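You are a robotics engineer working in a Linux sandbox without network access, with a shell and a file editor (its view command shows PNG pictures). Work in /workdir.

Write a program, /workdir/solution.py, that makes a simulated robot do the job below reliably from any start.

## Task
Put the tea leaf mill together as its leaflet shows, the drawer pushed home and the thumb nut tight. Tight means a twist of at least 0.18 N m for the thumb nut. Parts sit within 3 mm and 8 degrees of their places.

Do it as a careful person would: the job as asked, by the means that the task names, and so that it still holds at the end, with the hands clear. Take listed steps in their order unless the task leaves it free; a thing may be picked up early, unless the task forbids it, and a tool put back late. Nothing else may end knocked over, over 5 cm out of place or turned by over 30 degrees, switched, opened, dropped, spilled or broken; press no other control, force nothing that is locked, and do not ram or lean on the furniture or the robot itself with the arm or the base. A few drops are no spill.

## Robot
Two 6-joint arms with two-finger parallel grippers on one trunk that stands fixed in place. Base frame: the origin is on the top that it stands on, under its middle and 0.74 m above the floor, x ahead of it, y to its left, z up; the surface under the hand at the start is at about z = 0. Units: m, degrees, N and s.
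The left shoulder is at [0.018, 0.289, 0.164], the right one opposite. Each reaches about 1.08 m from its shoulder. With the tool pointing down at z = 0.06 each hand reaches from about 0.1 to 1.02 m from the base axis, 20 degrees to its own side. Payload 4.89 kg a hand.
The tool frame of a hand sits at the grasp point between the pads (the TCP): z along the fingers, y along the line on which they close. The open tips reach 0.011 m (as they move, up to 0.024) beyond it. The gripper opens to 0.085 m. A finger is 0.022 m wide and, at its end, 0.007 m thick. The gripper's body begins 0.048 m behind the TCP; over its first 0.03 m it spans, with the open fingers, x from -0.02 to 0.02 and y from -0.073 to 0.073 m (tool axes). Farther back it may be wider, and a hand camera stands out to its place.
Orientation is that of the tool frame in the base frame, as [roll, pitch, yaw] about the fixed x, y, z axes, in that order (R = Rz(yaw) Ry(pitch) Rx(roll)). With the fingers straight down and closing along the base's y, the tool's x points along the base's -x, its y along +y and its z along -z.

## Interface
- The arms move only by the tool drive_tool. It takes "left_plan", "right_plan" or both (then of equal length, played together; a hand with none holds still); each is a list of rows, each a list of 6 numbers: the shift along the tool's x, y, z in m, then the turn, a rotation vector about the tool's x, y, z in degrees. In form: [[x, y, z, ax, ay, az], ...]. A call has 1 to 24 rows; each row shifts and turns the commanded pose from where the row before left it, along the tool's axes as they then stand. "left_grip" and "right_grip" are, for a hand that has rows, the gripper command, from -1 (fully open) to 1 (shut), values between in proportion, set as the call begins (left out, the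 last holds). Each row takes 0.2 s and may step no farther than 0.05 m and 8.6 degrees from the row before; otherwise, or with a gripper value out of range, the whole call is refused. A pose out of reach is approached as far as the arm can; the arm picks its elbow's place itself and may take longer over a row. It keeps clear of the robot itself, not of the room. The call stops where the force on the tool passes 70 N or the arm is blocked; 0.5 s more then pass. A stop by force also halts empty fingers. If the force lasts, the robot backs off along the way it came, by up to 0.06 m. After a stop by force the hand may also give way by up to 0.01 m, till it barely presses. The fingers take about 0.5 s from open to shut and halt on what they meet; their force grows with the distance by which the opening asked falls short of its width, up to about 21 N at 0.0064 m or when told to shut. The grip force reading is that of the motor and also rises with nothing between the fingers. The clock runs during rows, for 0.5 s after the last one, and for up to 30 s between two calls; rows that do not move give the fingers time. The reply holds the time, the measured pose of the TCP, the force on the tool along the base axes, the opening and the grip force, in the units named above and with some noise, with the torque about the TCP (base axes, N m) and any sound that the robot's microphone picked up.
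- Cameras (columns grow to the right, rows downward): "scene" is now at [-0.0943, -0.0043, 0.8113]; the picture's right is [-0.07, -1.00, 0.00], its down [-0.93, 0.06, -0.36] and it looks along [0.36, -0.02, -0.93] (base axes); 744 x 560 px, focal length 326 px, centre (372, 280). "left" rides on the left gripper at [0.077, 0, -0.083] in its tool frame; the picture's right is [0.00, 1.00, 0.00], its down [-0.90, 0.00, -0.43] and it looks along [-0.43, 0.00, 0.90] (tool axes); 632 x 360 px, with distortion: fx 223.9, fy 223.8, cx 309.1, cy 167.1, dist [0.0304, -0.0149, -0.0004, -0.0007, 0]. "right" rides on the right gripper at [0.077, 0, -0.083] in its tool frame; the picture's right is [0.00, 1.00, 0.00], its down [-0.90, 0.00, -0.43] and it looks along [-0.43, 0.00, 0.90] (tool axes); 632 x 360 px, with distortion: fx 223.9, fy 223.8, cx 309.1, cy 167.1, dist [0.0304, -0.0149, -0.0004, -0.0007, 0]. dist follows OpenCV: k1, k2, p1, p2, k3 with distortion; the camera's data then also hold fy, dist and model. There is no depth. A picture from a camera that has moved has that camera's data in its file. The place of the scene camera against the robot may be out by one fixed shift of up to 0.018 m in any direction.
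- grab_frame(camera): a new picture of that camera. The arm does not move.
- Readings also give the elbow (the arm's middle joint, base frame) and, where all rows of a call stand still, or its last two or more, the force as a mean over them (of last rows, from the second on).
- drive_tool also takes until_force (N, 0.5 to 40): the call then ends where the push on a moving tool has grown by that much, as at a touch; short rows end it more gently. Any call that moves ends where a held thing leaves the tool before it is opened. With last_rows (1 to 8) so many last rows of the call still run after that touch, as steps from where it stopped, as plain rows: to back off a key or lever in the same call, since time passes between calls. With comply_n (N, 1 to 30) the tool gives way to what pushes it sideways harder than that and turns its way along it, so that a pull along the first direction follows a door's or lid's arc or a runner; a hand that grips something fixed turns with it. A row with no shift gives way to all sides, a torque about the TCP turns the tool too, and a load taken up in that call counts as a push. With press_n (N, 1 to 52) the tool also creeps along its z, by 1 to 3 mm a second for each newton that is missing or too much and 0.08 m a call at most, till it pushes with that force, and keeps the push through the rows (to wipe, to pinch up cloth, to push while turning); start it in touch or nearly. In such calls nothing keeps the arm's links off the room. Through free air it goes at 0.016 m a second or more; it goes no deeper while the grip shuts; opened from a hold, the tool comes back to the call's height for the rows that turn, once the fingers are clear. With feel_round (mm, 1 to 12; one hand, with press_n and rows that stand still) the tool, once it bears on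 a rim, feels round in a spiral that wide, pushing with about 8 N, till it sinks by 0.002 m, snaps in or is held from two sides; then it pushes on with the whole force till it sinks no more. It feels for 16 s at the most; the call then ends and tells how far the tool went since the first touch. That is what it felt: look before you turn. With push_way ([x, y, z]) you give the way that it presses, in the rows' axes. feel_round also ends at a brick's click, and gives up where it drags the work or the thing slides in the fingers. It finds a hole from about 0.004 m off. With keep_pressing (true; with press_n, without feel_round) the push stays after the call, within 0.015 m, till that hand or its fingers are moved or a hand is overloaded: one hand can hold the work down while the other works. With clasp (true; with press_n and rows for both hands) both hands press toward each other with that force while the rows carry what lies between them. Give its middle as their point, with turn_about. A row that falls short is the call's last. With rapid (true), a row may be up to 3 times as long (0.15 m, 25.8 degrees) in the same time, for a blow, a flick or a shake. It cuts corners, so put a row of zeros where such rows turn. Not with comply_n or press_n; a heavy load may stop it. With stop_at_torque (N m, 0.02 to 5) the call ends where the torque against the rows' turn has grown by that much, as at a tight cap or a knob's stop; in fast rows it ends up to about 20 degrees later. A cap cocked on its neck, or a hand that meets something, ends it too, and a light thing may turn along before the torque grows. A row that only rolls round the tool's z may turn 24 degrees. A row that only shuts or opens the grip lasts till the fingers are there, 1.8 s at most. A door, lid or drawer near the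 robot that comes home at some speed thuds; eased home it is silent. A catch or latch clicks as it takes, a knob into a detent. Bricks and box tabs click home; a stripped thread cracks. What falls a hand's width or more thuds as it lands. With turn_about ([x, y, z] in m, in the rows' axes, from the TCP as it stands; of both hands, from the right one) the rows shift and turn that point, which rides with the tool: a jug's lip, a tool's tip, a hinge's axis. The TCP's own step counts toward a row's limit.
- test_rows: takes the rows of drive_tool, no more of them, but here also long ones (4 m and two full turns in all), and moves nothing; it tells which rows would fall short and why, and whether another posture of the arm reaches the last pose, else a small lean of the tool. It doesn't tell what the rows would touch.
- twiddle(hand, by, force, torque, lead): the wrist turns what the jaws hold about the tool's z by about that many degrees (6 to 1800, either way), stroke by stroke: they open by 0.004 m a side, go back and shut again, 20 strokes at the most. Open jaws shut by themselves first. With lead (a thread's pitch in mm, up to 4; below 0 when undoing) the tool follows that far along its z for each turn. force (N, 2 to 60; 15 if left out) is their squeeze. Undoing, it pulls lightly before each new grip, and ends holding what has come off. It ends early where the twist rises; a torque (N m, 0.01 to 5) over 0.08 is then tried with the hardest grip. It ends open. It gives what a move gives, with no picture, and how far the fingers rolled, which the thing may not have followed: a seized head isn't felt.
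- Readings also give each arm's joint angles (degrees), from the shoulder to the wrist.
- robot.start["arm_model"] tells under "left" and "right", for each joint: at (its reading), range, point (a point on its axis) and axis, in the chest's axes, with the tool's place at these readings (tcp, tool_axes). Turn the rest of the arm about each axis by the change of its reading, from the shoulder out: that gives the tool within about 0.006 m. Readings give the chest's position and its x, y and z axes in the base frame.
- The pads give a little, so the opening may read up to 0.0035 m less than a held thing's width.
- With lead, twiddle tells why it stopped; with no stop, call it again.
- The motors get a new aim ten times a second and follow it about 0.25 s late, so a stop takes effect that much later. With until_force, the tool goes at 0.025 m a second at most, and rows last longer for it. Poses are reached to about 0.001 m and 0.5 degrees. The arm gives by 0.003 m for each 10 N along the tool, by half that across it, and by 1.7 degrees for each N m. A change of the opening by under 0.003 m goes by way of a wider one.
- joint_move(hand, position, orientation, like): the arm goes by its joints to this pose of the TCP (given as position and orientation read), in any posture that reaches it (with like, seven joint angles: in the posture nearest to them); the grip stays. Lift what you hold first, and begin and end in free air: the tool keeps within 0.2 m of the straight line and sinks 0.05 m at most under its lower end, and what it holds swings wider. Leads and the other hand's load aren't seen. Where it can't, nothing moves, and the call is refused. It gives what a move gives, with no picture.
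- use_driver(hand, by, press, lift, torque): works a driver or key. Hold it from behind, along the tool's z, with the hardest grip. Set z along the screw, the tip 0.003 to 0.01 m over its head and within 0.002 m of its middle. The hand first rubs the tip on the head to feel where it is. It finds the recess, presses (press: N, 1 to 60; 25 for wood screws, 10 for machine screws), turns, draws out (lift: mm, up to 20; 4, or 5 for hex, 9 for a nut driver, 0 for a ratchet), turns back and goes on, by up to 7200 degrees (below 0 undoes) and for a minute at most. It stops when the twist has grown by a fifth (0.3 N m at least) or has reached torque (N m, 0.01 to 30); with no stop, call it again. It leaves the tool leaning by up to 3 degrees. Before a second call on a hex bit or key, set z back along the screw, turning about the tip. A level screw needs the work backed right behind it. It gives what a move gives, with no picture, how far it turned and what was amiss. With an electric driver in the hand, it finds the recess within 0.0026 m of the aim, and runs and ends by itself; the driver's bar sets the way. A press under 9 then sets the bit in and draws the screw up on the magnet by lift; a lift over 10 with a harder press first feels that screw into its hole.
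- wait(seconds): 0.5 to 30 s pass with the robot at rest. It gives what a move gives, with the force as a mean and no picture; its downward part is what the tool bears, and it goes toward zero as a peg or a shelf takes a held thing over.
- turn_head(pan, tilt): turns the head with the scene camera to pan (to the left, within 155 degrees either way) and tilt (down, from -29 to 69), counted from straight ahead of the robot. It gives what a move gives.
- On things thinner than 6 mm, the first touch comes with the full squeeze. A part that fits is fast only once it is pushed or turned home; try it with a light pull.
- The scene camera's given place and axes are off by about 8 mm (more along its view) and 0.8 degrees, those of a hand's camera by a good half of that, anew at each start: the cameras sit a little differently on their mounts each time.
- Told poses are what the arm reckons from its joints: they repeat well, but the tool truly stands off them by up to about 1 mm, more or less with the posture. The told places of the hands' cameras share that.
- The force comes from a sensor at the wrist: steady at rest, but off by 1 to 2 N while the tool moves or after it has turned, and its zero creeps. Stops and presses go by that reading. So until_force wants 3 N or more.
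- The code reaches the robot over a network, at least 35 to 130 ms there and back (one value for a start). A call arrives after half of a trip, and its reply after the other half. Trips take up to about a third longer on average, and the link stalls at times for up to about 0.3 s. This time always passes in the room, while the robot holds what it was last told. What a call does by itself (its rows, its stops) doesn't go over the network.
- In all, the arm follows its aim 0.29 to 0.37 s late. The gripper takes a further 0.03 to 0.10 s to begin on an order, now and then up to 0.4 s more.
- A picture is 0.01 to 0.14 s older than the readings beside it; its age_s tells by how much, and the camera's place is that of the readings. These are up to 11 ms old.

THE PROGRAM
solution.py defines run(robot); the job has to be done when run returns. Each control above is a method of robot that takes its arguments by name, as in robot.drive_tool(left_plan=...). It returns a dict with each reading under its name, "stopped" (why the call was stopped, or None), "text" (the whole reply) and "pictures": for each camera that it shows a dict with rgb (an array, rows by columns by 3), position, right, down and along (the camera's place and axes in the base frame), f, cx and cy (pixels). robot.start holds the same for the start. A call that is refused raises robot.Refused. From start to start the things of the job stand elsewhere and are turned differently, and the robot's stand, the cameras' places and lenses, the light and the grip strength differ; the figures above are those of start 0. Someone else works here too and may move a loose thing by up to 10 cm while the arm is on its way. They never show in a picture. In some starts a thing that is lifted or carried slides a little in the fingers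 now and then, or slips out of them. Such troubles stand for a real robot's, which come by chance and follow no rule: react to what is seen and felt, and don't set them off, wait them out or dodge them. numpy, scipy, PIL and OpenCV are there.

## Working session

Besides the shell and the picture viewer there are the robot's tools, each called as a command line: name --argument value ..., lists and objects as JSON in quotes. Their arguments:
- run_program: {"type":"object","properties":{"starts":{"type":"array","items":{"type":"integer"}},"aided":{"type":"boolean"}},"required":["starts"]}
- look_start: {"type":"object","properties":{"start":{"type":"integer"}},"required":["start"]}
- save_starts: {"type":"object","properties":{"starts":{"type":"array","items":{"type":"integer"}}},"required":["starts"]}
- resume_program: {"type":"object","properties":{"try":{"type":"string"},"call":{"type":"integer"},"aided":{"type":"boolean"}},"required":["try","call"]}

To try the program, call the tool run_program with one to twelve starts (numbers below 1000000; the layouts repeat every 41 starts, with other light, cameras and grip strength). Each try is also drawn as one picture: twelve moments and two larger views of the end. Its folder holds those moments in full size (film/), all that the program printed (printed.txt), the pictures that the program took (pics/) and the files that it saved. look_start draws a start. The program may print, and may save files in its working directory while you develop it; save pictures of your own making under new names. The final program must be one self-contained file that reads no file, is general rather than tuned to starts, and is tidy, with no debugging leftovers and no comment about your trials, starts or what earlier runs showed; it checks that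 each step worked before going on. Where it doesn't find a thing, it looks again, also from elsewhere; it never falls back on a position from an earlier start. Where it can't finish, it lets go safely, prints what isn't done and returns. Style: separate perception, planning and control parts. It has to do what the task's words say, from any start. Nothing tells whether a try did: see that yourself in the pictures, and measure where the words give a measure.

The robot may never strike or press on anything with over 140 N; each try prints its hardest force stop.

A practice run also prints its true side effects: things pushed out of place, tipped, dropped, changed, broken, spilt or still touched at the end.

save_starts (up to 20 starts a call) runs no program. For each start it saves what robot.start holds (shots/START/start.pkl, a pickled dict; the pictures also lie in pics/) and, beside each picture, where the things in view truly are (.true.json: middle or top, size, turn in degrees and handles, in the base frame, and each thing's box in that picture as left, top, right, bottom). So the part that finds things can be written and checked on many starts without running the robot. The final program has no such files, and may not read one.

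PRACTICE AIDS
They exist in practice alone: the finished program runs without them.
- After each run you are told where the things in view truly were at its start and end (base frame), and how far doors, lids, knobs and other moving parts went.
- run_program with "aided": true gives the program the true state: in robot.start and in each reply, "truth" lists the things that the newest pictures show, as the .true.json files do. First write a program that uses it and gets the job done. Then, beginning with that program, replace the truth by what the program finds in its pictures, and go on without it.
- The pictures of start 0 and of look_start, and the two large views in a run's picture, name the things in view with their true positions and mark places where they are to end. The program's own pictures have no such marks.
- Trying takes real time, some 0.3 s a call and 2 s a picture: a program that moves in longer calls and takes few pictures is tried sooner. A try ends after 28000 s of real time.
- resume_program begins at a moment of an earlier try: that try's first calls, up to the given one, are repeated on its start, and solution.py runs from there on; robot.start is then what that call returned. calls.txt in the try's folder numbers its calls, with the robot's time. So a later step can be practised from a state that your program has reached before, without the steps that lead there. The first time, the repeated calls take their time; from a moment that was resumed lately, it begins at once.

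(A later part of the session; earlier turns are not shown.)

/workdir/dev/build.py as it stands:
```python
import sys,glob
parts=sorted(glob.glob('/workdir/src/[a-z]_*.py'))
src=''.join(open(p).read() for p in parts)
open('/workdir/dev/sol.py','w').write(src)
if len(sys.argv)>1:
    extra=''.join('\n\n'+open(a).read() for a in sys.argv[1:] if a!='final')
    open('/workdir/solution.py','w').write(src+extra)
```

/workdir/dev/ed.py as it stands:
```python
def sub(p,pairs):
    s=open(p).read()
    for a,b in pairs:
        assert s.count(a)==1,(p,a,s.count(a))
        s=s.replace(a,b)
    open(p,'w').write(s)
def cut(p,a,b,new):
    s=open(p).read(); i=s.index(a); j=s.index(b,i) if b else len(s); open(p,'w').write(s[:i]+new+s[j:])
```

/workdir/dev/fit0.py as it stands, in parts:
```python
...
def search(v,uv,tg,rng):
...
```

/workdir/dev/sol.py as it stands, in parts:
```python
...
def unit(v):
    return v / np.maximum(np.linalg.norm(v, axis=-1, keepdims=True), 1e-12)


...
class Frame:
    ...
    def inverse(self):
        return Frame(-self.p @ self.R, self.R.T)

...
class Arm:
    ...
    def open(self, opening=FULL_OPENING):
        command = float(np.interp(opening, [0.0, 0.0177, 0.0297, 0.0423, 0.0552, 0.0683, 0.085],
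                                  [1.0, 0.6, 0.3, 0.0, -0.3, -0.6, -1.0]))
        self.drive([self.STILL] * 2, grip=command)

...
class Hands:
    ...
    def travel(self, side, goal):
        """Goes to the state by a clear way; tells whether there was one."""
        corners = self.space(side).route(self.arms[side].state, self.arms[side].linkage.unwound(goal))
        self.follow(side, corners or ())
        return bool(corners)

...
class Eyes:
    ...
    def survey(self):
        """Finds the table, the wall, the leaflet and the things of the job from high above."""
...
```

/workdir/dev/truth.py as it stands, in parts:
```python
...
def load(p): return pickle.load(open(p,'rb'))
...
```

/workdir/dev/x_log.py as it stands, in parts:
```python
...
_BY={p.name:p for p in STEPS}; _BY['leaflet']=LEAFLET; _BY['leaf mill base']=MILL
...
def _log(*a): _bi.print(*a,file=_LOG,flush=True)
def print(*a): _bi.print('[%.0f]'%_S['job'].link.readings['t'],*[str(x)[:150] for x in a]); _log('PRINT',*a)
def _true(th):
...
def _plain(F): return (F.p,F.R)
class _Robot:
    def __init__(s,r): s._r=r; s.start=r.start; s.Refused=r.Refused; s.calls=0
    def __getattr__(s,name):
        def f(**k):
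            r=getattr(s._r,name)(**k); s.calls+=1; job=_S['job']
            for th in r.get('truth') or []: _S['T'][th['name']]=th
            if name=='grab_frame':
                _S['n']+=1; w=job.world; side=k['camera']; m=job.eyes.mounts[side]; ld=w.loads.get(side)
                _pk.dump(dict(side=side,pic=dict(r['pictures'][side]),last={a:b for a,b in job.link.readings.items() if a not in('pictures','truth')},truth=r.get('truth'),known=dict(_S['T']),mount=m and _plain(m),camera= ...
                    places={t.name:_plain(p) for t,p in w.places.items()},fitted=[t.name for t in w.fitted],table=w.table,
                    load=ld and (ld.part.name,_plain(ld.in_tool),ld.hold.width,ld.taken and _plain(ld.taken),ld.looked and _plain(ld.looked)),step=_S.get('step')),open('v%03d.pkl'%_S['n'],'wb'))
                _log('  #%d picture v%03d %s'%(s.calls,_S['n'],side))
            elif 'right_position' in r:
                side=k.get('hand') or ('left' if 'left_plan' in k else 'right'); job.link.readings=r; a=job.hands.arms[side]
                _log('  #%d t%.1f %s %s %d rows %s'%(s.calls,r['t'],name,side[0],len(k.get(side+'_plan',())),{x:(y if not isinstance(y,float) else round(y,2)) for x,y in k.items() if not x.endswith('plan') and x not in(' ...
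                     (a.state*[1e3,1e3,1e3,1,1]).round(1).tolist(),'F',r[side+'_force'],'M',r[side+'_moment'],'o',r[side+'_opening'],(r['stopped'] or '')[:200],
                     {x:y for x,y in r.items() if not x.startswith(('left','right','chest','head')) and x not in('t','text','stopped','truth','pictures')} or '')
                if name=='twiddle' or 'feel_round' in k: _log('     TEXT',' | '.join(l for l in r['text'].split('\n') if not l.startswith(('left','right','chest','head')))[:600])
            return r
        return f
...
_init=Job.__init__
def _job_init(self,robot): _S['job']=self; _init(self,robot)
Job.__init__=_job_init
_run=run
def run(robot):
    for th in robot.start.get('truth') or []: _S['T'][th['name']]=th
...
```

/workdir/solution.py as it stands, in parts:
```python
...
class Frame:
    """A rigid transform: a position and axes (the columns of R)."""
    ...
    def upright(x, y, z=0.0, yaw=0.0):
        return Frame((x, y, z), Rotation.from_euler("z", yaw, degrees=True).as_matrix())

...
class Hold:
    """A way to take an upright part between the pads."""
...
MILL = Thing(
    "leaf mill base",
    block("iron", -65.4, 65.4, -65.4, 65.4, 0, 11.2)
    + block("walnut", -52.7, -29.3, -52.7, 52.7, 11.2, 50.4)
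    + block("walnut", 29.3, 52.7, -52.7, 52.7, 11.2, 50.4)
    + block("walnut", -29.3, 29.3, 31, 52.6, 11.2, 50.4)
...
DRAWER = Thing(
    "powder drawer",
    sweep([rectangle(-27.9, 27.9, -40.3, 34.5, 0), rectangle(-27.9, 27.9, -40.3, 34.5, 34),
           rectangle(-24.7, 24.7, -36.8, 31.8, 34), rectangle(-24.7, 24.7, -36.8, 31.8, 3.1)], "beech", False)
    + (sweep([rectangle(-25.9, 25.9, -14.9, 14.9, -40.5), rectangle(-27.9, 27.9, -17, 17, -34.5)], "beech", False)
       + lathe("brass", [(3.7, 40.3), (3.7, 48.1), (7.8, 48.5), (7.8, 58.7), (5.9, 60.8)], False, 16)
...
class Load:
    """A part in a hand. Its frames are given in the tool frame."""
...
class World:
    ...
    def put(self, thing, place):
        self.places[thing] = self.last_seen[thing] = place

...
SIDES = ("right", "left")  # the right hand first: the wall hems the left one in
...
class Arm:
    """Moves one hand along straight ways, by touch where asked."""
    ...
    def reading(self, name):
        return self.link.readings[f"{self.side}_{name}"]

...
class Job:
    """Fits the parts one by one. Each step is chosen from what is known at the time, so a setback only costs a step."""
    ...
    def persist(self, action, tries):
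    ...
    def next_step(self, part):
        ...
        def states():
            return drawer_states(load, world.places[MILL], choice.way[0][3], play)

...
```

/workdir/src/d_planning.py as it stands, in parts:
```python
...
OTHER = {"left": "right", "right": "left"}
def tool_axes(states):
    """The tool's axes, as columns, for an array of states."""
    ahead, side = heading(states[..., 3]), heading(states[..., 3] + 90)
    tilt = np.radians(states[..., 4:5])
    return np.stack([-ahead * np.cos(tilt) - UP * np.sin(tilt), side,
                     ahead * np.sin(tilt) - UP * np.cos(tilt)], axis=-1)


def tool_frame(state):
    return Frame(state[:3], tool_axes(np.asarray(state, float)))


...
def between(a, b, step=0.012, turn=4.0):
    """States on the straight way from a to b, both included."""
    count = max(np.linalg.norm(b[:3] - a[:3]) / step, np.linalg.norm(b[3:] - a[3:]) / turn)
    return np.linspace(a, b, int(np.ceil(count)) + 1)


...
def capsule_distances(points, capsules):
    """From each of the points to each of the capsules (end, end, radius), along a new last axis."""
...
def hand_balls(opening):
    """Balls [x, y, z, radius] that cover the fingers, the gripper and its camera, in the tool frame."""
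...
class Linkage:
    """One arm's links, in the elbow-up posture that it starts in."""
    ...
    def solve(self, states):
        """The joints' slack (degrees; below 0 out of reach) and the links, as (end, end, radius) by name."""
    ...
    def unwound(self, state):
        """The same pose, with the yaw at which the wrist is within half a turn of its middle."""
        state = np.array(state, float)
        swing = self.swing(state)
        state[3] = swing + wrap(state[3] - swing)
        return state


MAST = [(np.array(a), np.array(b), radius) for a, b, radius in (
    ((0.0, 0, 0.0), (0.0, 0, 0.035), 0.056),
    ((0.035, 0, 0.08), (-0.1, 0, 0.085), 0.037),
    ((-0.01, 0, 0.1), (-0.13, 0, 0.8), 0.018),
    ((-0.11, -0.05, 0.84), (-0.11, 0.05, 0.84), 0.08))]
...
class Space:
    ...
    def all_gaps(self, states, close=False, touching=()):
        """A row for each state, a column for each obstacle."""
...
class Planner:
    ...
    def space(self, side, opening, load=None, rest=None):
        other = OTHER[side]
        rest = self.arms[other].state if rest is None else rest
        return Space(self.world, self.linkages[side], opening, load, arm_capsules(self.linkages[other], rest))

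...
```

```bash
cd /workdir && python3 - <<'E'
import pickle,glob,numpy as np
rows=[]
for f in glob.glob('runs/01[4-9]_*/v*.pkl'):
    d=pickle.load(open(f,'rb'))
    l=d['last']
    if d.get('load'): continue
    s=d.get('side','right')
    if l[s+'_position'][2]<0.2: continue
    rows.append((l[s+'_joint angles'][6]*(1 if s=='right' else -1),np.linalg.norm(l[s+'_force']),np.linalg.norm(l[s+'_moment']),f[5:-4],l[s+'_joint angles'],l.get(s+' joints allow a turn about the tool\'s z of')))
rows.sort(key=lambda r:r[0])
r=np.array([x[:3] for x in rows])
for a in range(-180,180,20):
    m=(r[:,0]>=a)&(r[:,0]<a+20)
    if m.any(): print(a,m.sum(),np.percentile(r[m,1],[10,50,90,100]).round(1),np.percentile(r[m,2],[50,100]).round(2))
for x in sorted(rows,key=lambda r:-r[1])[:12]: print(x)
E
```

```text
-180 3 [1.5 3.8 5.3 5.7] [0.51 0.7 ]
-160 14 [ 0.9  2.4  8.9 14.6] [0.27 1.46]
-140 17 [1.  1.2 5.4 6.3] [0.23 0.96]
-120 31 [1.1 1.6 3.6 5.7] [0.25 0.65]
-100 2 [1.3 3.1 4.9 5.3] [0.43 0.73]
-80 6 [0.7 1.  2.  2.9] [0.06 0.16]
-60 15 [1.5 1.8 2.3 2.6] [0.37 0.41]
-40 13 [0.6 2.  3.5 4.3] [0.28 0.88]
-20 78 [0.4 1.5 3.4 6. ] [0.16 0.74]
0 40 [0.6 1.6 3.  5.6] [0.21 0.71]
20 39 [1.5 2.3 3.8 4.4] [0.41 0.74]
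40 45 [0.6 1.8 4.1 6. ] [0.31 0.81]
60 52 [1.5 4.5 4.8 5.1] [0.87 1.01]
80 6 [1.1 2.9 8.  9.6] [0.34 0.58]
100 11 [ 1.3  4.7  6.  11.2] [0.89 1.37]
120 7 [1.5 4.6 5.  5.1] [0.52 0.62]
140 52 [ 3.2  3.7  6.3 11. ] [0.6  1.41]
160 5 [ 1.5  2.8 10.2 11.4] [0.53 1.25]
(-144.5, np.float64(14.605136082899056), np.float64(1.457703673590761), '019_start13/v045', [70.3, 10.3, 0.0, 95.8, 93.3, 99.5, 144.5], [320.0, -30.0])
(160.5, np.float64(11.365298060323802), np.float64(1.2525573839150046), '019_start13/v013', [45.3, 17.7, 0.0, 82.8, 71.6, 78.5, -160.5], [10.0, -330.0])
(116.5, np.float64(11.204463396343442), np.float64(1.3718964975536603), '019_start38/v106', [11.5, -40.4, 0.0, 133.4, 92.9, 90.0, 116.5], [50.0, -290.0])
(151.6, np.float64(11.022703842524301), np.float64(1.4126216761751889), '019_start38/v105', [40.6, 6.3, 0.0, 87.7, 80.0, 97.8, 151.6], [20.0, -320.0])
(-158.6, np.float64(9.714936952960633), np.float64(1.40723132426762), '018_start26/v008', [44.7, 28.2, 0.0, 67.9, 67.2, 77.5, -158.6], [330.0, -10.0])
(84.3, np.float64(9.615092303249096), np.float64(0.5398147830506312), '019_start13/v015', [17.3, -42.3, 0.0, 137.4, 98.2, 59.2, -84.3], [90.0, -260.0])
(150.0, np.float64(9.114274518577988), np.float64(1.175967686630887), '019_start38/v050', [40.2, 16.6, 0.0, 87.7, 90.5, 98.3, 150.0], [20.0, -320.0])
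(167.5, np.float64(8.484102781084161), np.float64(1.092977584399607), '019_start26/v011', [64.3, 15.6, 0.0, 81.5, 78.8, 94.2, 167.5], [0.0, -340.0])
(155.1, np.float64(8.122807396460905), np.float64(0.9706183596038146), '018_start26/v009', [76.0, 13.0, 0.0, 93.6, 106.9, 90.1, 155.1], [20.0, -330.0])
(-154.2, np.float64(7.080254232723568), np.float64(0.889325587172662), '017_start17/v007', [38.8, -2.3, 0.0, 105.7, 81.9, 79.1, -154.2], [330.0, -20.0])
(146.9, np.float64(6.7586980994863195), np.float64(0.9097252332435327), '019_start38/v092', [37.4, 8.5, 0.0, 93.9, 89.3, 98.6, 146.9], [20.0, -320.0])
(146.9, np.float64(6.5375836514724615), np.float64(0.8283115355951528), '019_start38/v099', [37.5, 8.1, 0.0, 90.0, 84.9, 98.9, 146.9], [20.0, -320.0])
```

```bash
cd /workdir && cat > dev/resume.py <<'E'
"""resume.py RUN CALL extra.py...: builds solution.py so that it goes on from that call with the state that the job had then."""
import sys,pickle,base64,re,os,subprocess
run,call=sys.argv[1],int(sys.argv[2]); root='/workdir/runs/'+run; start=int(run.split('start')[1].split('_')[0])
S=None
if os.path.exists(root+'/states.pkl'):
    with open(root+'/states.pkl','rb') as f:
        head=pickle.load(f)
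        while True:
            try: n,s=pickle.load(f)
            except EOFError: break
            if n<=call: S=s
    S={**head,**S}
else:
    d0=pickle.load(open('/workdir/shots/%d/start.pkl'%start,'rb'))
    S=dict(arm_model=d0['arm_model'],chest=d0['chest position'],cameras={},mounts=dict(left=None,right=None),front_known=True)
    for l in open(root+'/log.txt'):
        m=re.search(r"LEAFLET.* wall ([\d.]+)",l)
        if m: S['wall']=float(m.group(1))
        m=re.match(r'  #(\d+) picture (v\d+)',l)
        if m:
            d=pickle.load(open(f'{root}/{m.group(2)}.pkl','rb')); S['cameras'][d['side']]=d['camera']
            if int(m.group(1))>call+1: 
                if d['mount'] and not S['mounts'][d['side']] and d['side']=='right': S['mounts']['right']=d['mount']
                continue
            S['mounts'][d['side']]=d['mount']; S.update(places=d['places'],last_seen={**S.get('last_seen',{}),**d['places']},fitted=d['fitted'],table=d['table'],known=d['known'])
            S['loads']={d['side']:dict(part=d['load'][0],width=d['load'][2],taken=d['load'][1])} if d['load'] else {}
subprocess.run([sys.executable,'dev/build.py','dev/x_log.py',*sys.argv[3:]])
open('/workdir/solution.py','a').write('\nimport base64 as _b64\n_S["resume"]=_pk.loads(_b64.b64decode(%r)); _S["calls0"]=%d\n'%(base64.b64encode(pickle.dumps(S)),call))
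E
python3 - <<'E'
import sys; sys.path.insert(0,'/workdir/dev')
from ed import *
sub('/workdir/dev/x_log.py',[
("def __init__(s,r): s._r=r; s.start=r.start; s.Refused=r.Refused; s.calls=0",
"""def __init__(s,r):
        s._r=r; s.start=r.start; s.Refused=r.Refused; s.calls=_S.get('calls0',0); R=_S.get('resume')
        if R:
            s.start={**r.start,'arm_model':R['arm_model'],'chest position':R['chest'],'pictures':dict.fromkeys(SIDES,dict(position=(0,0,0),right=(1,0,0),down=(0,1,0),along=(0,0,1)))}
            _S['T']={**R['known'],**_S['T']}"""),
("            r=getattr(s._r,name)(**k); s.calls+=1; job=_S['job']\n",
"""            job=_S['job']; _pk.dump((s.calls,_state(job)),_STATES); _STATES.flush()
            r=getattr(s._r,name)(**k); s.calls+=1
            if 'right_position' in r and name!='test_rows': _S['text']=' | '.join(l for l in r['text'].split('\\n') if not l.startswith(('left_','right_','chest','head','t:','truth')))[:700]
"""),
("class _Robot:","""_STATES=open('states.pkl','wb')
def _state(job):
    w=job.world; P=lambda d:{t.name:_plain(p) for t,p in d.items()}
    return dict(places=P(w.places),last_seen=P(w.last_seen),fitted=[t.name for t in w.fitted],table=w.table,wall=w.wall,front_known=w.front_known,known=dict(_S['T']),
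        mounts={s:m and _plain(m) for s,m in job.eyes.mounts.items()},
        loads={s:dict(part=l.part.name,width=l.hold.width,taken=_plain(l.taken),looked=l.looked and _plain(l.looked),slip=_plain(l.slip),for_fitting=l.for_fitting) for s,l in w.loads.items()})
def _restore(job,R):
    w=job.world; w.table,w.wall,w.front_known=R['table'],R['wall'],R['front_known']; w.fitted=tuple(_BY[n] for n in R['fitted'])
    w.places.update({_BY[n]:Frame(*p) for n,p in R['places'].items()}); w.last_seen.update({_BY[n]:Frame(*p) for n,p in R['last_seen'].items()})
    for s in SIDES: job.eyes.cameras[s]=Frame(*R['cameras'][s]); job.eyes.mounts[s]=R['mounts'][s] and Frame(*R['mounts'][s])
    for s,l in R['loads'].items():
        w.loads[s]=Load(_BY[l['part']],Hold((0,0,0),l['width'],()),Frame(*l['taken']),for_fitting=l.get('for_fitting',True),looked=l.get('looked') and Frame(*l['looked']),slip=Frame(*l['slip']) if 'slip' in l else Frame())
class _Robot:"""),
("def _job_init(self,robot): _S['job']=self; _init(self,robot)",
"""def _job_init(self,robot):
    _S['job']=self; _init(self,robot)
    if 'resume' in _S: _restore(self,_S['resume'])
    _pk.dump(dict(arm_model=robot.start['arm_model'],chest=robot.start['chest position'],cameras={s:_plain(c) for s,c in self.eyes.cameras.items()}),_STATES)"""),
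("_log('PRINT',*a)","_log('PRINT',*a); 'short' in str(a) and _log('     TEXT',_S.get('text'),[_S['job'].link.readings[s+'_joint angles'] for s in SIDES])"),
])
E
cat > dev/x_e5.py <<'E'
def _run(robot):
    np.set_printoptions(suppress=True,precision=3,linewidth=200)
    job=Job(robot); H=job.hands; job.world.put(MILL,job.world.places[MILL]*Frame.upright(0,0,0,90))
    _drive=Arm.drive
    def drive(self,rows,**o):
        r=robot._r.test_rows(**{self.side+'_plan':rows}); _bi.print('TEST',self.side,len(rows),r['text'][:900])
        r=_drive(self,rows,**o); _bi.print('DID',self.state,_S['text'],self.reading('joint angles')); return r
    Arm.drive=drive
    _move=Arm.move
    def move(self,*g,**k): _bi.print('MOVE',self.side,self.state,np.array(g)); return _move(self,*g,**k)
    Arm.move=move
    job.persist(lambda: job.next_step(DRAWER),2)
E
python3 dev/resume.py 019_start26 23 dev/x_e5.py; tail -c 300 solution.py
```

```text
wBqIwEAAF2UKEcAAAAAAAAAAEc/jrhR64UeuGV1jAdsZWFmbGV0lH2UKGobAQAAjAdsZWFmbGV0lGodAQAAXZQoRz/ij1wo9cKPRz+dsi0OVgQZRz/BBiTdLxqgZWofAQAAXZQoRz/a4UeuFHrhRz/ItDlYEGJORz/Q9cKPXCj2ZWohAQAAR8BYQAAAAAAAaiIBAABLAGojAQAAXZQoRwAAAAAAAAAARz/Q9cKPXCj2ZXV1jAVsb2Fkc5R9lIwEd2FsbJRHP+Y1COHUctl1Lg==')); _S["calls0"]=23
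```

resume_program --try "runs/019_start26" --call 23 --aided true

```text
start 26: the program ran to its end; ended at 64 s after 12 calls; force stops 0; side effects: none; picture: runs/020_start26/film.png
truly, at the start (base frame, m): leaf mill base middle [0.215, 0.074, 0.085], turned 105.0 degrees; powder drawer middle [0.071, 0.152, 0.017], turned -169.0 degrees; burr cone middle [0.477, 0.434, 0.013], turned -147.0 degrees; burr ring middle [0.302, 0.28, 0.01], turned -6.0 degrees; copper hopper middle [0.359, -0.18, 0.025], turned 119.0 degrees; hopper lid middle [0.321, -0.082, 0.011], turned 89.0 degrees; mill crank middle [0.173, -0.118, 0.018], turned -129.0 degrees; thumb nut middle [0.39, 0.03, 0.008], turned 14.0 degrees; leaflet middle [0.58, 0.029, 0.133], turned -97.0 degrees
truly, at the end (base frame, m): leaf mill base middle [0.165, 0.024, 0.085], turned 103.0 degrees; powder drawer middle [0.071, 0.152, 0.017], turned -169.0 degrees; burr cone middle [0.477, 0.434, 0.013], turned -147.0 degrees; burr ring middle [0.302, 0.28, 0.01], turned -6.0 degrees; copper hopper middle [0.359, -0.18, 0.025], turned 119.0 degrees; hopper lid middle [0.321, -0.082, 0.011], turned 89.0 degrees; mill crank middle [0.173, -0.118, 0.018], turned -129.0 degrees; thumb nut middle [0.39, 0.03, 0.008], turned 14.0 degrees; leaflet middle [0.58, 0.029, 0.133], turned -97.0 degrees
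MOVE right [   0.181    0.101    0.264 -102.5     18.9  ] [[  0.202  -0.006   0.246 -32.156 -19.   ]]
TEST right 11 every row is in reach
DID [  0.202  -0.006   0.246 -32.    -19.1  ] right joints allow a turn about the tool's z of: [100.0, -240.0] [42.4, -10.0, 0.0, 114.5, 99.2, 71.6, 73.6]
MOVE right [  0.202  -0.006   0.246 -32.    -19.1  ] [[ 0.099 -0.084  0.241 57.844 31.   ]]
TEST right 14 every row is in reach
DID [ 0.099 -0.084  0.242 58.004 31.2  ] right joints allow a turn about the tool's z of: [170.0, -170.0] [61.3, -41.1, 0.0, 144.0, 134.0, 91.6, 2.9]
MOVE right [ 0.099 -0.084  0.242 58.004 31.2  ] [[  0.261  -0.043   0.221 -32.156 -44.   ]]
TEST right 16 every row is in reach
DID [  0.262  -0.044   0.22  -32.322 -44.101] right joints allow a turn about the tool's z of: [130.0, -220.0] [22.4, -3.1, 0.0, 114.8, 82.3, 55.6, 45.5]
MOVE right [  0.262  -0.044   0.22  -32.322 -44.101] [[   0.181    0.102    0.263 -102.156   19.   ]]
TEST right 13 every row is in reach
DID [   0.18     0.101    0.263 -101.936   18.8  ] right joints allow a turn about the tool's z of: [0.0, -340.0] [64.6, 15.6, 0.0, 81.7, 79.0, 94.5, 167.3]
[64] end; calls 31 pictures 4 real 79 s cpu 15 s
```

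```bash
cd /workdir && sed -i 's/    job.persist(lambda: job.next_step(DRAWER),2)/    job.eyes.mounts["right"]=Frame.twist([.0046,.0007,.0038,.0035,.0035,-.0017]); job.eyes.look("right"); job.persist(lambda: job.next_step(DRAWER),3)/' dev/x_e5.py && python3 dev/resume.py 019_start26 23 dev/x_e5.py
```

```text
(no output)
```

resume_program --try "runs/019_start26" --call 23 --aided true

```text
start 26: the program ran to its end; ended at 56 s after 7 calls; force stops 0; side effects: none; picture: runs/021_start26/film.png
truly, at the start (base frame, m): leaf mill base middle [0.215, 0.074, 0.085], turned 105.0 degrees; powder drawer middle [0.071, 0.152, 0.017], turned -169.0 degrees; burr cone middle [0.477, 0.434, 0.013], turned -147.0 degrees; burr ring middle [0.302, 0.28, 0.01], turned -6.0 degrees; copper hopper middle [0.359, -0.18, 0.025], turned 119.0 degrees; hopper lid middle [0.321, -0.082, 0.011], turned 89.0 degrees; mill crank middle [0.173, -0.118, 0.018], turned -129.0 degrees; thumb nut middle [0.39, 0.03, 0.008], turned 14.0 degrees; leaflet middle [0.58, 0.029, 0.133], turned -97.0 degrees
truly, at the end (base frame, m): leaf mill base middle [0.165, 0.024, 0.085], turned 103.0 degrees; powder drawer middle [0.071, 0.152, 0.017], turned -169.0 degrees; burr cone middle [0.477, 0.434, 0.013], turned -147.0 degrees; burr ring middle [0.302, 0.28, 0.01], turned -6.0 degrees; copper hopper middle [0.359, -0.18, 0.025], turned 119.0 degrees; hopper lid middle [0.321, -0.082, 0.011], turned 89.0 degrees; mill crank middle [0.173, -0.118, 0.018], turned -129.0 degrees; thumb nut middle [0.39, 0.03, 0.008], turned 14.0 degrees; leaflet middle [0.58, 0.029, 0.133], turned -97.0 degrees
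MOVE left [  0.336   0.25    0.49    0.202 -19.9  ] [[ 0.543  0.544  0.5   30.     0.   ]]
TEST left 10 left hand would fall short: row 7, 8, 9 (row 7: the arm would meet the other arm; short by 0.006 m and 1.0 degrees; no clear posture reaches the last pose from here; it does with the tool turned by [-14.0, 4.0, 0.0] degrees about the base axes)
DID [ 0.493  0.473  0.498 22.608 -4.8  ] left hand out of reach, approached as far as the arm can: row 7 (row 7: the arm would meet the other arm; short by 0.006 m and 1.0 degrees) | left joints allow a turn about the tool's z of: [170.0, -170.0] [-24.9, -3.0, 0.0, 69.0, 61.2, 90.1, -2.3]
[51] Setback: the arm fell short
MOVE right [   0.181    0.101    0.264 -102.432   18.8  ] [[  0.226   0.098   0.247 -26.804   0.   ]]
TEST right 11 right hand would fall short: row 1, 2 (row 1: the arm would meet the other arm; short by 0.005 m and 8.0 degrees; another posture of the arm reaches the last pose)
DID [   0.181    0.101    0.264 -102.432   18.9  ] right hand out of reach, approached as far as the arm can: row 1 (row 1: the arm would meet the other arm; short by 0.005 m and 8.0 degrees) | right joints allow a turn about the tool's z of: [0.0, 0.0] [64.3, 15.7, 0.0, 81.5, 78.8, 94.1, 167.4]
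[54] Setback: the arm fell short
MOVE right [   0.181    0.101    0.264 -102.432   18.9  ] [[  0.226   0.098   0.247 -26.804   0.   ]]
TEST right 11 right hand would fall short: row 1, 2 (row 1: the arm would meet the other arm; short by 0.005 m and 8.0 degrees; another posture of the arm reaches the last pose)
DID [   0.181    0.101    0.264 -102.432   18.9  ] right hand out of reach, approached as far as the arm can: row 1 (row 1: the arm would meet the other arm; short by 0.005 m and 8.0 degrees) | right joints allow a turn about the tool's z of: [0.0, 0.0] [64.3, 15.7, 0.0, 81.5, 78.8, 94.1, 167.4]
[56] Setback: the arm fell short
[56] end; calls 27 pictures 1 real 21 s cpu 6 s
```

```bash
cd /workdir && cat > dev/x_e6.py <<'E'
import re as _re
def _run(robot):
    job=Job(robot); H=job.hands; W=job.world; rng=np.random.default_rng(int(abs(robot.start['right_position'][0])*1e4)); out=[]
    job.eyes.survey(); raw=robot._r
    def selfgap(sp,S): return sp.all_gaps(S,True)[:,2:8].min(1)
    for side,other in(('right','left'),('left','right')):
      L=H.arms[side].linkage
      rests=H.planner.rests(other)
      for rest in rests[rng.permutation(len(rests))[:5 if side=='right' else 2]]:
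        try:
            home=H.planner.home(side,[rest,H.arms[other].state])
            if home is None or not H.travel(side,home) or not H.travel(other,rest): continue
        except Setback as e: print(e); continue
        a=H.arms[side]; sp=H.space(side); n=0
        for _ in range(2000):
            g=L.unwound(rng.uniform((0.0,-0.45,0.03,-180,-70),(0.5,0.5,0.45,180,45)))
            S=between(a.state,g,0.004,1.5); G=sp.all_gaps(S,True); ok=np.cumprod(G[:,0]>0)>0; S=S[ok]; gap=G[ok,2:8].min(1)
            if len(S)<10 or gap.min()>0.0: continue
            j=np.argmax(gap<-0.03) if gap.min()<-0.03 else gap.argmin(); i=max(np.argmax(gap<0.04),6)
            if j-i<4: continue
            idx=np.unique(np.r_[np.linspace(0,i,6)[1:],np.linspace(i,j,19)].round().astype(int)); T=S[idx]
            F=[a.frame]+[tool_frame(s) for s in T]; st=[p.inverse()*q for p,q in zip(F,F[1:])]
            try: r=raw.test_rows(**{side+'_plan':[[*map(float,s.p),*map(float,Rotation.from_matrix(s.R).as_rotvec(degrees=True))] for s in st]})
            except raw.Refused as e: print(e); continue
            out.append(dict(side=side,T=T,other=H.arms[other].state,text=r['text'],opening=a.opening)); n+=1
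            if n>=60: break
    _pk.dump(dict(model=robot.start['arm_model'],chest=robot.start['chest position'],out=out),open('self.pkl','wb')); print(len(out))
E
python3 dev/build.py dev/x_log.py dev/x_e6.py; python3 - <<'E'
import pickle
for s in range(40):
    d=pickle.load(open(f'/workdir/shots/{s}/start.pkl','rb')); print(s,d['arm_model']['left']['point'][0],end='; ')
E
```

```text
0 [0.06, 0.42, 0.0]; 1 [0.06, 0.42, 0.0]; 2 [0.06, 0.42, 0.0]; 3 [0.06, 0.42, 0.0]; 4 [0.06, 0.42, 0.0]; 5 [0.06, 0.42, 0.0]; 6 [0.06, 0.42, 0.0]; 7 [0.06, 0.42, 0.0]; 8 [0.06, 0.42, 0.0]; 9 [0.06, 0.42, 0.0]; 10 [0.06, 0.42, 0.0]; 11 [0.06, 0.42, 0.0]; 12 [0.06, 0.42, 0.0]; 13 [0.06, 0.42, 0.0]; 14 [0.06, 0.42, 0.0]; 15 [0.06, 0.42, 0.0]; 16 [0.06, 0.42, 0.0]; 17 [0.06, 0.42, 0.0]; 18 [0.06, 0.42, 0.0]; 19 [0.06, 0.42, 0.0]; 20 [0.06, 0.42, 0.0]; 21 [0.06, 0.42, 0.0]; 22 [0.06, 0.42, 0.0]; 23 [0.06, 0.42, 0.0]; 24 [0.06, 0.42, 0.0]; 25 [0.06, 0.42, 0.0]; 26 [0.06, 0.42, 0.0]; 27 [0.06, 0.42, 0.0]; 28 [0.06, 0.42, 0.0]; 29 [0.06, 0.42, 0.0]; 30 [0.06, 0.42, 0.0]; 31 [0.06, 0.42, 0.0]; 32 [0.06, 0.42, 0.0]; 33 [0.06, 0.42, 0.0]; 34 [0.06, 0.42, 0.0]; 35 [0.06, 0.42, 0.0]; 36 [0.06, 0.42, 0.0]; 37 [0.06, 0.42, 0.0]; 38 [0.06, 0.42, 0.0]; 39 [0.06, 0.42, 0.0]; 
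```

run_program --starts '[26,0,13]' --aided true

```text
start 26: the program ran to its end; ended at 126 s after 445 calls; force stops 0; side effects: none; picture: runs/022_start26/film.png
truly, at the start (base frame, m): leaf mill base middle [0.215, 0.074, 0.085], turned 105.0 degrees; powder drawer middle [0.071, 0.152, 0.017], turned -169.0 degrees; burr cone middle [0.477, 0.434, 0.013], turned -147.0 degrees; burr ring middle [0.302, 0.28, 0.01], turned -6.0 degrees; copper hopper middle [0.359, -0.18, 0.025], turned 119.0 degrees; hopper lid middle [0.321, -0.082, 0.011], turned 89.0 degrees; mill crank middle [0.173, -0.118, 0.018], turned -129.0 degrees; thumb nut middle [0.39, 0.03, 0.008], turned 14.0 degrees; leaflet middle [0.58, 0.029, 0.133], turned -97.0 degrees
truly, at the end (base frame, m): leaf mill base middle [0.215, 0.074, 0.085], turned 105.0 degrees; powder drawer middle [0.071, 0.152, 0.017], turned -169.0 degrees; burr cone middle [0.477, 0.434, 0.013], turned -147.0 degrees; burr ring middle [0.302, 0.28, 0.01], turned -6.0 degrees; copper hopper middle [0.359, -0.18, 0.025], turned 119.0 degrees; hopper lid middle [0.321, -0.082, 0.011], turned 89.0 degrees; mill crank middle [0.173, -0.118, 0.018], turned -129.0 degrees; thumb nut middle [0.39, 0.03, 0.008], turned 14.0 degrees
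[118] 420
[118] end; calls 25 pictures 4 real 251 s cpu 30 s

start 0: the program ran to its end; ended at 100 s after 320 calls; force stops 0; side effects: none; picture: runs/022_start0/film.png
truly, at the start (base frame, m): leaf mill base middle [0.235, -0.007, 0.085], turned 38.0 degrees; powder drawer middle [0.086, 0.216, 0.017], turned 108.0 degrees; burr cone middle [0.387, 0.117, 0.013], turned -149.0 degrees; burr ring middle [0.289, 0.232, 0.01], turned 129.0 degrees; copper hopper middle [0.13, -0.204, 0.025], turned -88.0 degrees; hopper lid middle [0.393, -0.193, 0.011], turned -102.0 degrees; mill crank middle [0.226, -0.206, 0.018], turned 115.0 degrees; thumb nut middle [0.382, -0.055, 0.008], turned -143.0 degrees; leaflet middle [0.577, 0.018, 0.133], turned -92.0 degrees
truly, at the end (base frame, m): leaf mill base middle [0.235, -0.007, 0.085], turned 38.0 degrees; powder drawer middle [0.086, 0.216, 0.017], turned 108.0 degrees; burr cone middle [0.387, 0.117, 0.013], turned -149.0 degrees; burr ring middle [0.289, 0.232, 0.01], turned 129.0 degrees; copper hopper middle [0.13, -0.204, 0.025], turned -88.0 degrees; hopper lid middle [0.393, -0.193, 0.011], turned -102.0 degrees; mill crank middle [0.226, -0.206, 0.018], turned 115.0 degrees; thumb nut middle [0.382, -0.055, 0.008], turned -143.0 degrees
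[89] 300
[89] end; calls 20 pictures 4 real 211 s cpu 24 s

start 13: the program ran to its end; ended at 100 s after 382 calls; force stops 0; side effects: none; picture: runs/022_start13/film.png
truly, at the start (base frame, m): leaf mill base middle [0.162, -0.009, 0.085], turned 28.0 degrees; powder drawer middle [0.2, 0.168, 0.017], turned 98.0 degrees; burr cone middle [0.368, 0.383, 0.013], turned -68.0 degrees; burr ring middle [0.381, 0.071, 0.01], turned -37.0 degrees; copper hopper middle [0.263, -0.366, 0.025], turned -31.0 degrees; hopper lid middle [0.302, -0.072, 0.011], turned 85.0 degrees; mill crank middle [0.294, -0.195, 0.018], turned 154.0 degrees; thumb nut middle [0.205, -0.139, 0.008], turned -82.0 degrees; leaflet middle [0.616, 0.087, 0.133], turned -87.0 degrees
truly, at the end (base frame, m): leaf mill base middle [0.162, -0.009, 0.085], turned 28.0 degrees; powder drawer middle [0.2, 0.168, 0.017], turned 98.0 degrees; burr cone middle [0.368, 0.383, 0.013], turned -68.0 degrees; burr ring middle [0.381, 0.071, 0.01], turned -37.0 degrees; copper hopper middle [0.263, -0.366, 0.025], turned -31.0 degrees; hopper lid middle [0.302, -0.072, 0.011], turned 85.0 degrees; mill crank middle [0.294, -0.195, 0.018], turned 154.0 degrees; thumb nut middle [0.205, -0.139, 0.008], turned -82.0 degrees; leaflet middle [0.616, 0.087, 0.133], turned -87.0 degrees
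[91] 360
[91] end; calls 22 pictures 4 real 240 s cpu 27 s
```

```bash
cd /workdir && cat > dev/t_self.py <<'E'
from truth import *
import glob,re,collections
D=[]
for f in glob.glob('runs/022_*/self.pkl'):
    d=load(f); L={h:Linkage(d['model'][h],np.array(d['chest'])) for h in SIDES}
    for o in d['out']:
        m=re.search(r'\(row (\d+): ([^;]*);',o['text'])
        o['L']=L; o['row']=int(m.group(1))-1 if m else None; o['why']=m.group(2) if m else o['text'][:50]; D.append(o)
print(collections.Counter(o['why'] for o in D))
def spheres(L,S,opening):
    S=np.atleast_2d(S); _,links=L.solve(S); B=hand_balls(opening)
    P=[S[:,None,:3]+np.einsum("nij,bj->nbi",tool_axes(S),B[:,:3])]; R=[B[:,3]]; N=['body']*4+['back','cam1','cam2']+['tip']*4+['fing','fing','knuck','palm']+['tip']*4+['fing','fing','knuck','palm']
    for name,(a,b,r) in links.items(): P.append(np.linspace(a,b,14,axis=1)); R.append(np.full(14,r)); N+=[name]*14
    return np.concatenate(P,1),np.concatenate(R),np.array(N)
def nearest(o,k):
    side=o['side']; P,R,N=spheres(o['L'][side],o['T'][k],o['opening']); Q,Rq,Nq=spheres(o['L'][OTHER[side]],o['other'],0.085); P,Q=P[0],Q[0]
    d=np.linalg.norm(P[:,None]-Q,axis=2)-R[:,None]-Rq; i,j=np.unravel_index(d.argmin(),d.shape); res={'other':(d[i,j],N[i],Nq[j])}
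    d=capsule_distances(P,MAST)-R[:,None]; d[N=='base']=9; i,j=np.unravel_index(d.argmin(),d.shape); res['mast']=(d[i,j],N[i],j)
    d=np.linalg.norm(P[:,None]-P,axis=2)-R[:,None]-R; outer=~np.isin(N,['base','shoulder','upper arm','elbow','forearm','wrist']); hand=outer&~np.isin(N,['knuckle','hand'])
    m=outer[:,None]&np.isin(N,['base','shoulder','upper arm'])|hand[:,None]&(N=='forearm'); d[~m]=9; i,j=np.unravel_index(d.argmin(),d.shape); res['self']=(d[i,j],N[i],N[j])
    return res
if __name__=='__main__':
  G=collections.defaultdict(list)
  for o in D:
    if o['row'] is None: continue
    n=nearest(o,o['row']); key='other' if 'other' in o['why'] else min(('mast','self'),key=lambda k:n[k][0])
    if o['row']<5: print('early',o['row'],o['why'],n[key],o['T'][o['row']]); continue
    G[o['why'],key,*n[key][1:]].append(n[key][0]*1000)
  for k,v in sorted(G.items(),key=lambda kv:(kv[0][:2],-max(kv[1]))): print(*k,len(v),np.percentile(v,[0,50,100]).round(0))
E
cd dev && cd .. && python3 dev/t_self.py
```

```text
Counter({'every row is in reach': 463, 'the arm would meet the other arm': 450, "the arm would meet the robot's body": 167})
the arm would meet the other arm other hand upper arm 18 [10. 36. 53.]
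the arm would meet the other arm other upper arm knuck 115 [40. 47. 53.]
the arm would meet the other arm other knuck upper arm 37 [ 1. 26. 50.]
the arm would meet the other arm other hand elbow 73 [ 7. 26. 49.]
the arm would meet the other arm other elbow back 7 [44. 45. 48.]
the arm would meet the other arm other knuckle upper arm 21 [10. 33. 47.]
the arm would meet the other arm other back elbow 5 [26. 37. 47.]
the arm would meet the other arm other back upper arm 13 [ 4. 22. 44.]
the arm would meet the other arm other cam2 upper arm 24 [ 5. 20. 40.]
the arm would meet the other arm other fing upper arm 8 [ 0. 26. 38.]
the arm would meet the other arm other knuckle elbow 49 [ 6. 21. 38.]
the arm would meet the other arm other cam2 elbow 14 [ 3. 23. 37.]
the arm would meet the other arm other tip upper arm 8 [ 2. 21. 36.]
the arm would meet the other arm other wrist upper arm 1 [35. 35. 35.]
the arm would meet the other arm other elbow knuck 1 [35. 35. 35.]
the arm would meet the other arm other fing shoulder 12 [ 4. 18. 29.]
the arm would meet the other arm other knuck shoulder 10 [-1.  7. 28.]
the arm would meet the other arm other tip shoulder 8 [ 6. 13. 26.]
the arm would meet the other arm other knuck elbow 1 [25. 25. 25.]
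the arm would meet the other arm other body elbow 2 [23. 24. 24.]
the arm would meet the other arm other fing base 1 [19. 19. 19.]
the arm would meet the other arm other knuckle shoulder 1 [19. 19. 19.]
the arm would meet the other arm other cam2 shoulder 5 [ 5.  6. 19.]
the arm would meet the other arm other knuckle back 4 [-8. -2. 17.]
the arm would meet the other arm other hand shoulder 1 [16. 16. 16.]
the arm would meet the other arm other knuckle knuck 1 [14. 14. 14.]
the arm would meet the other arm other wrist elbow 1 [13. 13. 13.]
the arm would meet the other arm other knuckle hand 1 [10. 10. 10.]
the arm would meet the other arm other cam2 tip 1 [10. 10. 10.]
the arm would meet the other arm other back base 1 [9. 9. 9.]
the arm would meet the other arm other forearm back 1 [8. 8. 8.]
the arm would meet the other arm other back shoulder 2 [4. 5. 7.]
the arm would meet the other arm other hand back 3 [-3. -0.  2.]
the arm would meet the robot's body mast elbow 2 15 [-20.   4.  34.]
the arm would meet the robot's body mast tip 1 3 [-15.  -6.  13.]
the arm would meet the robot's body mast fing 2 2 [0. 2. 4.]
the arm would meet the robot's body mast tip 2 1 [3. 3. 3.]
the arm would meet the robot's body mast knuck 2 6 [-10.  -7.   2.]
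the arm would meet the robot's body mast knuckle 1 1 [-0. -0. -0.]
the arm would meet the robot's body mast knuckle 2 14 [-23. -18.  -0.]
the arm would meet the robot's body mast back 2 1 [-1. -1. -1.]
the arm would meet the robot's body mast tip 0 2 [-8. -5. -2.]
the arm would meet the robot's body mast back 1 1 [-6. -6. -6.]
the arm would meet the robot's body mast hand 2 9 [-22. -20.  -7.]
the arm would meet the robot's body mast fing 1 2 [-19. -14.  -8.]
the arm would meet the robot's body mast knuck 1 1 [-11. -11. -11.]
the arm would meet the robot's body mast cam2 2 4 [-19. -15. -13.]
the arm would meet the robot's body self body forearm 1 [98. 98. 98.]
the arm would meet the robot's body self knuckle upper arm 19 [28. 34. 38.]
the arm would meet the robot's body self knuck shoulder 7 [ 8. 15. 35.]
the arm would meet the robot's body self fing shoulder 16 [13. 23. 32.]
the arm would meet the robot's body self knuckle shoulder 1 [31. 31. 31.]
the arm would meet the robot's body self back shoulder 1 [25. 25. 25.]
the arm would meet the robot's body self tip shoulder 38 [ 5. 19. 24.]
the arm would meet the robot's body self tip upper arm 2 [17. 19. 21.]
the arm would meet the robot's body self fing base 1 [21. 21. 21.]
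the arm would meet the robot's body self tip base 7 [ 1. 11. 20.]
the arm would meet the robot's body self knuck base 1 [19. 19. 19.]
the arm would meet the robot's body self fing upper arm 1 [15. 15. 15.]
the arm would meet the robot's body self cam2 forearm 1 [12. 12. 12.]
the arm would meet the robot's body self cam2 shoulder 9 [ 1.  4. 11.]
```

```bash
cd /workdir && cat > dev/t_self2.py <<'E'
from t_self import *
rows=[]
for o in D:
    if o['row'] is None or 'other' not in o['why']: continue
    side=o['side']; k=o['row']
    P,R,N=spheres(o['L'][side],o['T'][k],o['opening']); Q,Rq,Nq=spheres(o['L'][OTHER[side]],o['other'],0.085); P,Q=P[0],Q[0]
    d=np.linalg.norm(P[:,None]-Q,axis=2)-R[:,None]-Rq; i,j=np.unravel_index(d.argmin(),d.shape)
    if Nq[j] not in('upper arm','elbow','shoulder'): continue
    _,l=o['L'][OTHER[side]].solve(o['other'][None]); a,b=l['upper arm'][0][0],l['upper arm'][1][0]; u=unit(b-a); inw=unit(l['shoulder'][1][0]-l['shoulder'][0][0]); w=np.cross(u,inw)
    v=P[i]-a; short=re.search(r'short by ([\d.]+) m and ([\d.]+)',o['text']).groups()
    dprev=nearest(o,k-1)['other'][0]
    rows.append((N[i],round(v@u*1000),round(np.degrees(np.arctan2(v@w,v@inw))),round(d[i,j]*1000),round(dprev*1000),short,side[0]))
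for r in sorted(rows):
    if r[0] in('hand','cam2','knuck','tip'): print(*r,end=' | ')
E
python3 dev/t_self2.py | tr -d "',()" | fold -w 4000
```

```text
Counter{every row is in reach: 463 the arm would meet the other arm: 450 "the arm would meet the robots body": 167}
cam2 14 98 6 10 0.004 0.0 r | cam2 38 40 19 21 0.006 1.0 l | cam2 40 -31 6 11 0.007 1.0 r | cam2 51 33 5 9 0.007 0.0 r | cam2 66 -29 16 23 0.006 0.0 r | cam2 78 12 11 15 0.004 0.0 r | cam2 83 39 7 10 0.006 0.0 r | cam2 92 -26 8 14 0.011 0.0 r | cam2 95 34 5 8 0.003 0.0 r | cam2 101 85 10 18 0.004 0.0 r | cam2 108 4 15 19 0.004 0.0 r | cam2 144 41 19 25 0.01 1.0 l | cam2 193 118 24 26 0.005 0.0 l | cam2 215 28 11 17 0.011 1.0 r | cam2 237 -12 20 23 0.003 0.0 r | cam2 276 46 14 24 0.009 1.0 r | cam2 286 -3 23 27 0.005 0.0 r | cam2 287 21 25 31 0.008 0.0 l | cam2 288 112 24 24 0.004 0.0 r | cam2 301 -44 7 10 0.006 1.0 r | cam2 330 27 16 20 0.006 1.0 r | cam2 345 12 29 32 0.005 0.0 r | cam2 347 -22 39 42 0.005 0.0 r | cam2 352 59 21 24 0.006 0.0 r | cam2 357 57 28 32 0.004 0.0 r | cam2 361 -31 32 36 0.007 0.0 r | cam2 363 4 40 44 0.005 0.0 r | cam2 365 63 18 37 0.015 0.0 r | cam2 366 36 37 44 0.004 0.0 r | cam2 376 59 27 32 0.006 0.0 r | cam2 383 63 25 30 0.008 1.0 r | cam2 385 16 37 41 0.006 1.0 l | cam2 385 37 33 36 0.003 0.0 r | cam2 387 54 22 26 0.007 0.0 r | cam2 388 57 19 24 0.007 0.0 r | cam2 389 33 29 35 0.012 1.0 l | cam2 400 39 23 27 0.004 0.0 r | cam2 409 -31 21 25 0.005 1.0 r | cam2 410 49 24 27 0.004 0.0 l | cam2 414 71 14 16 0.006 1.0 r | cam2 422 72 7 13 0.008 1.0 r | cam2 432 -48 14 17 0.003 0.0 l | cam2 446 98 3 8 0.008 1.0 l | hand 34 -24 16 19 0.005 1.0 r | hand 161 -29 14 18 0.006 1.0 r | hand 291 42 18 22 0.004 1.0 r | hand 308 34 26 30 0.004 1.0 r | hand 312 9 28 45 0.008 2.0 r | hand 320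 -41 26 41 0.007 1.0 r | hand 322 101 10 24 0.009 2.0 l | hand 327 44 38 43 0.005 1.0 r | hand 328 2 34 51 0.018 6.0 r | hand 343 -23 46 55 0.007 1.0 r | hand 349 -17 41 59 0.023 4.0 r | hand 351 40 40 43 0.005 0.0 r | hand 357 -7 53 57 0.005 1.0 r | hand 359 -29 49 54 0.007 2.0 l | hand 361 71 38 43 0.011 1.0 r | hand 362 74 31 46 0.005 1.0 l | hand 363 40 48 52 0.006 0.0 r | hand 364 -56 42 48 0.009 2.0 l | hand 367 84 33 50 0.011 2.0 r | hand 373 -8 49 52 0.004 1.0 r | hand 373 30 47 51 0.006 1.0 r | hand 373 58 34 52 0.013 4.0 r | hand 378 52 43 54 0.006 1.0 r | hand 379 -5 45 48 0.005 1.0 l | hand 380 17 47 50 0.006 1.0 r | hand 382 68 39 41 0.004 1.0 l | hand 383 2 45 47 0.007 2.0 r | hand 388 1 43 48 0.006 1.0 r | hand 388 22 38 53 0.01 2.0 r | hand 391 62 30 34 0.008 2.0 r | hand 392 -19 48 69 0.007 2.0 r | hand 394 7 41 48 0.009 2.0 r | hand 395 65 35 40 0.004 0.0 r | hand 399 12 41 44 0.004 1.0 r | hand 400 0 40 44 0.005 0.0 r | hand 401 49 32 35 0.005 0.0 r | hand 402 12 41 44 0.005 0.0 r | hand 405 146 22 27 0.006 1.0 l | hand 406 127 21 25 0.005 1.0 l | hand 408 51 29 43 0.007 2.0 r | hand 411 -22 35 39 0.004 0.0 l | hand 411 19 35 39 0.003 0.0 r | hand 411 116 20 23 0.011 2.0 l | hand 412 25 35 38 0.007 1.0 l | hand 412 74 30 44 0.006 1.0 l | hand 413 58 32 57 0.006 2.0 r | hand 417 20 34 37 0.004 1.0 r | hand 418 6 37 49 0.006 1.0 r | hand 420 -2 26 38 0.015 3.0 r | hand 422 115 21 25 0.004 1.0 l | hand 427 1 33 37 0.004 1.0 r | hand 428 19 36 38 0.004 1.0 l | hand 429 65 23 30 0.006 0.0 l | hand 431 -45 22 34 0.006 1.0 r | hand 431 39 24 31 0.01 0.0 r | hand 431 49 22 26 0.005 1.0 r | hand 431 69 26 30 0.007 2.0 r | hand 433 58 11 21 0.01 2.0 r | hand 434 35 30 34 0.003 0.0 r | hand 435 5 22 30 0.01 1.0 r | hand 435 15 10 29 0.019 5.0 r | hand 435 162 12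 20 0.004 0.0 l | hand 437 39 9 27 0.014 3.0 r | hand 438 42 25 30 0.005 1.0 r | hand 442 -41 26 30 0.004 0.0 l | hand 444 72 20 30 0.004 1.0 r | hand 444 110 8 27 0.015 4.0 r | hand 445 31 23 27 0.004 1.0 r | hand 448 7 28 32 0.004 0.0 r | hand 448 13 33 38 0.004 1.0 r | hand 448 39 21 25 0.006 1.0 r | hand 448 54 30 33 0.007 1.0 r | hand 450 60 9 27 0.007 2.0 r | hand 450 63 21 25 0.005 1.0 l | hand 450 146 11 16 0.014 0.0 l | hand 451 20 21 26 0.005 0.0 r | hand 451 36 25 28 0.005 1.0 r | hand 453 -23 18 29 0.022 7.0 r | hand 453 133 15 19 0.004 0.0 l | hand 454 47 23 25 0.005 1.0 r | hand 457 34 18 22 0.006 1.0 r | hand 458 23 22 26 0.007 0.0 r | hand 460 4
 18 22 0.007 1.0 r | hand 460 38 42 46 0.006 1.0 r | hand 467 30 7 30 0.011 3.0 r | hand 471 45 8 22 0.012 3.0 r | hand 472 13 31 35 0.007 0.0 r | hand 472 42 27 31 0.004 1.0 l | hand 477 60 36 40 0.005 1.0 r | hand 484 89 10 29 0.005 0.0 r | hand 485 16 9 25 0.01 2.0 l | hand 485 39 19 23 0.004 1.0 r | knuck -42 4 8 9 0.004 0.0 r | knuck -30 -3 8 12 0.007 0.0 l | knuck -12 -43 7 11 0.005 1.0 l | knuck -9 38 2 5 0.004 0.0 r | knuck -2 18 -1 2 0.003 0.0 r | knuck 2 -24 4 7 0.003 0.0 r | knuck 10 48 6 12 0.009 1.0 r | knuck 15 1 6 10 0.005 0.0 r | knuck 54 -33 27 29 0.003 0.0 r | knuck 60 -75 30 34 0.009 2.0 r | knuck 61 121 28 32 0.021 5.0 l | knuck 75 33 21 30 0.008 2.0 r | knuck 101 -8 25 28 0.007 2.0 r | knuck 101 77 24 29 0.003 0.0 l | knuck 120 27 17 20 0.005 2.0 r | knuck 139 21 13 17 0.006 2.0 r | knuck 141 31 14 19 0.004 1.0 r | knuck 151 3 18 22 0.003 1.0 r | knuck 173 -59 26 29 0.007 0.0 l | knuck 175 59 29 32 0.003 0.0 r | knuck 180 3 38 45 0.008 1.0 r | knuck 181 3 1 4 0.004 0.0 r | knuck 186 -5 22 25 0.004 0.0 r | knuck 186 13 29 32 0.003 0.0 r | knuck 202 4 23 27 0.004 0.0 r | knuck 205 -28 1 4 0.004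 0.0 r | knuck 214 -40 3 7 0.003 1.0 l | knuck 214 8 10 14 0.006 0.0 r | knuck 237 42 25 32 0.004 0.0 r | knuck 240 -23 21 25 0.004 0.0 r | knuck 246 30 36 37 0.007 1.0 r | knuck 272 -4 16 20 0.005 0.0 r | knuck 274 47 26 31 0.006 2.0 r | knuck 298 -11 32 40 0.005 0.0 l | knuck 300 13 28 32 0.008 1.0 r | knuck 317 3 38 41 0.005 1.0 r | knuck 318 36 32 40 0.004 0.0 r | knuck 322 59 20 25 0.011 2.0 r | knuck 329 25 38 42 0.007 1.0 r | knuck 329 37 31 40 0.007 1.0 r | knuck 330 34 42 46 0.006 0.0 r | knuck 336 38 42 46 0.005 0.0 r | knuck 340 2 42 50 0.015 1.0 r | knuck 344 7 47 50 0.005 1.0 l | knuck 352 -15 47 50 0.006 1.0 l | knuck 357 27 50 57 0.005 0.0 r | knuck 365 35 28 45 0.032 2.0 r | knuck 392 113 25 44 0.02 1.0 r | tip -12 49 9 13 0.004 1.0 r | tip -5 37 6 11 0.006 1.0 r | tip 0 -39 14 16 0.006 1.0 r | tip 26 9 8 12 0.007 1.0 r | tip 30 49 12 15 0.006 1.0 r | tip 46 5 25 31 0.009 1.0 l | tip 46 16 22 26 0.006 0.0 r | tip 57 61 26 30 0.007 0.0 r | tip 65 24 26 30 0.006 1.0 r | tip 87 56 16 20 0.006 0.0 r | tip 105 46 10 13 0.003 0.0 r | tip 200 32 2 5 0.004 1.0 r | tip 223 -4 23 26 0.006 0.0 r | tip 279 -1 20 24 0.003 1.0 r | tip 291 5 36 45 0.009 1.0 r | tip 308 4 26 29 0.007 1.0 r | 
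```

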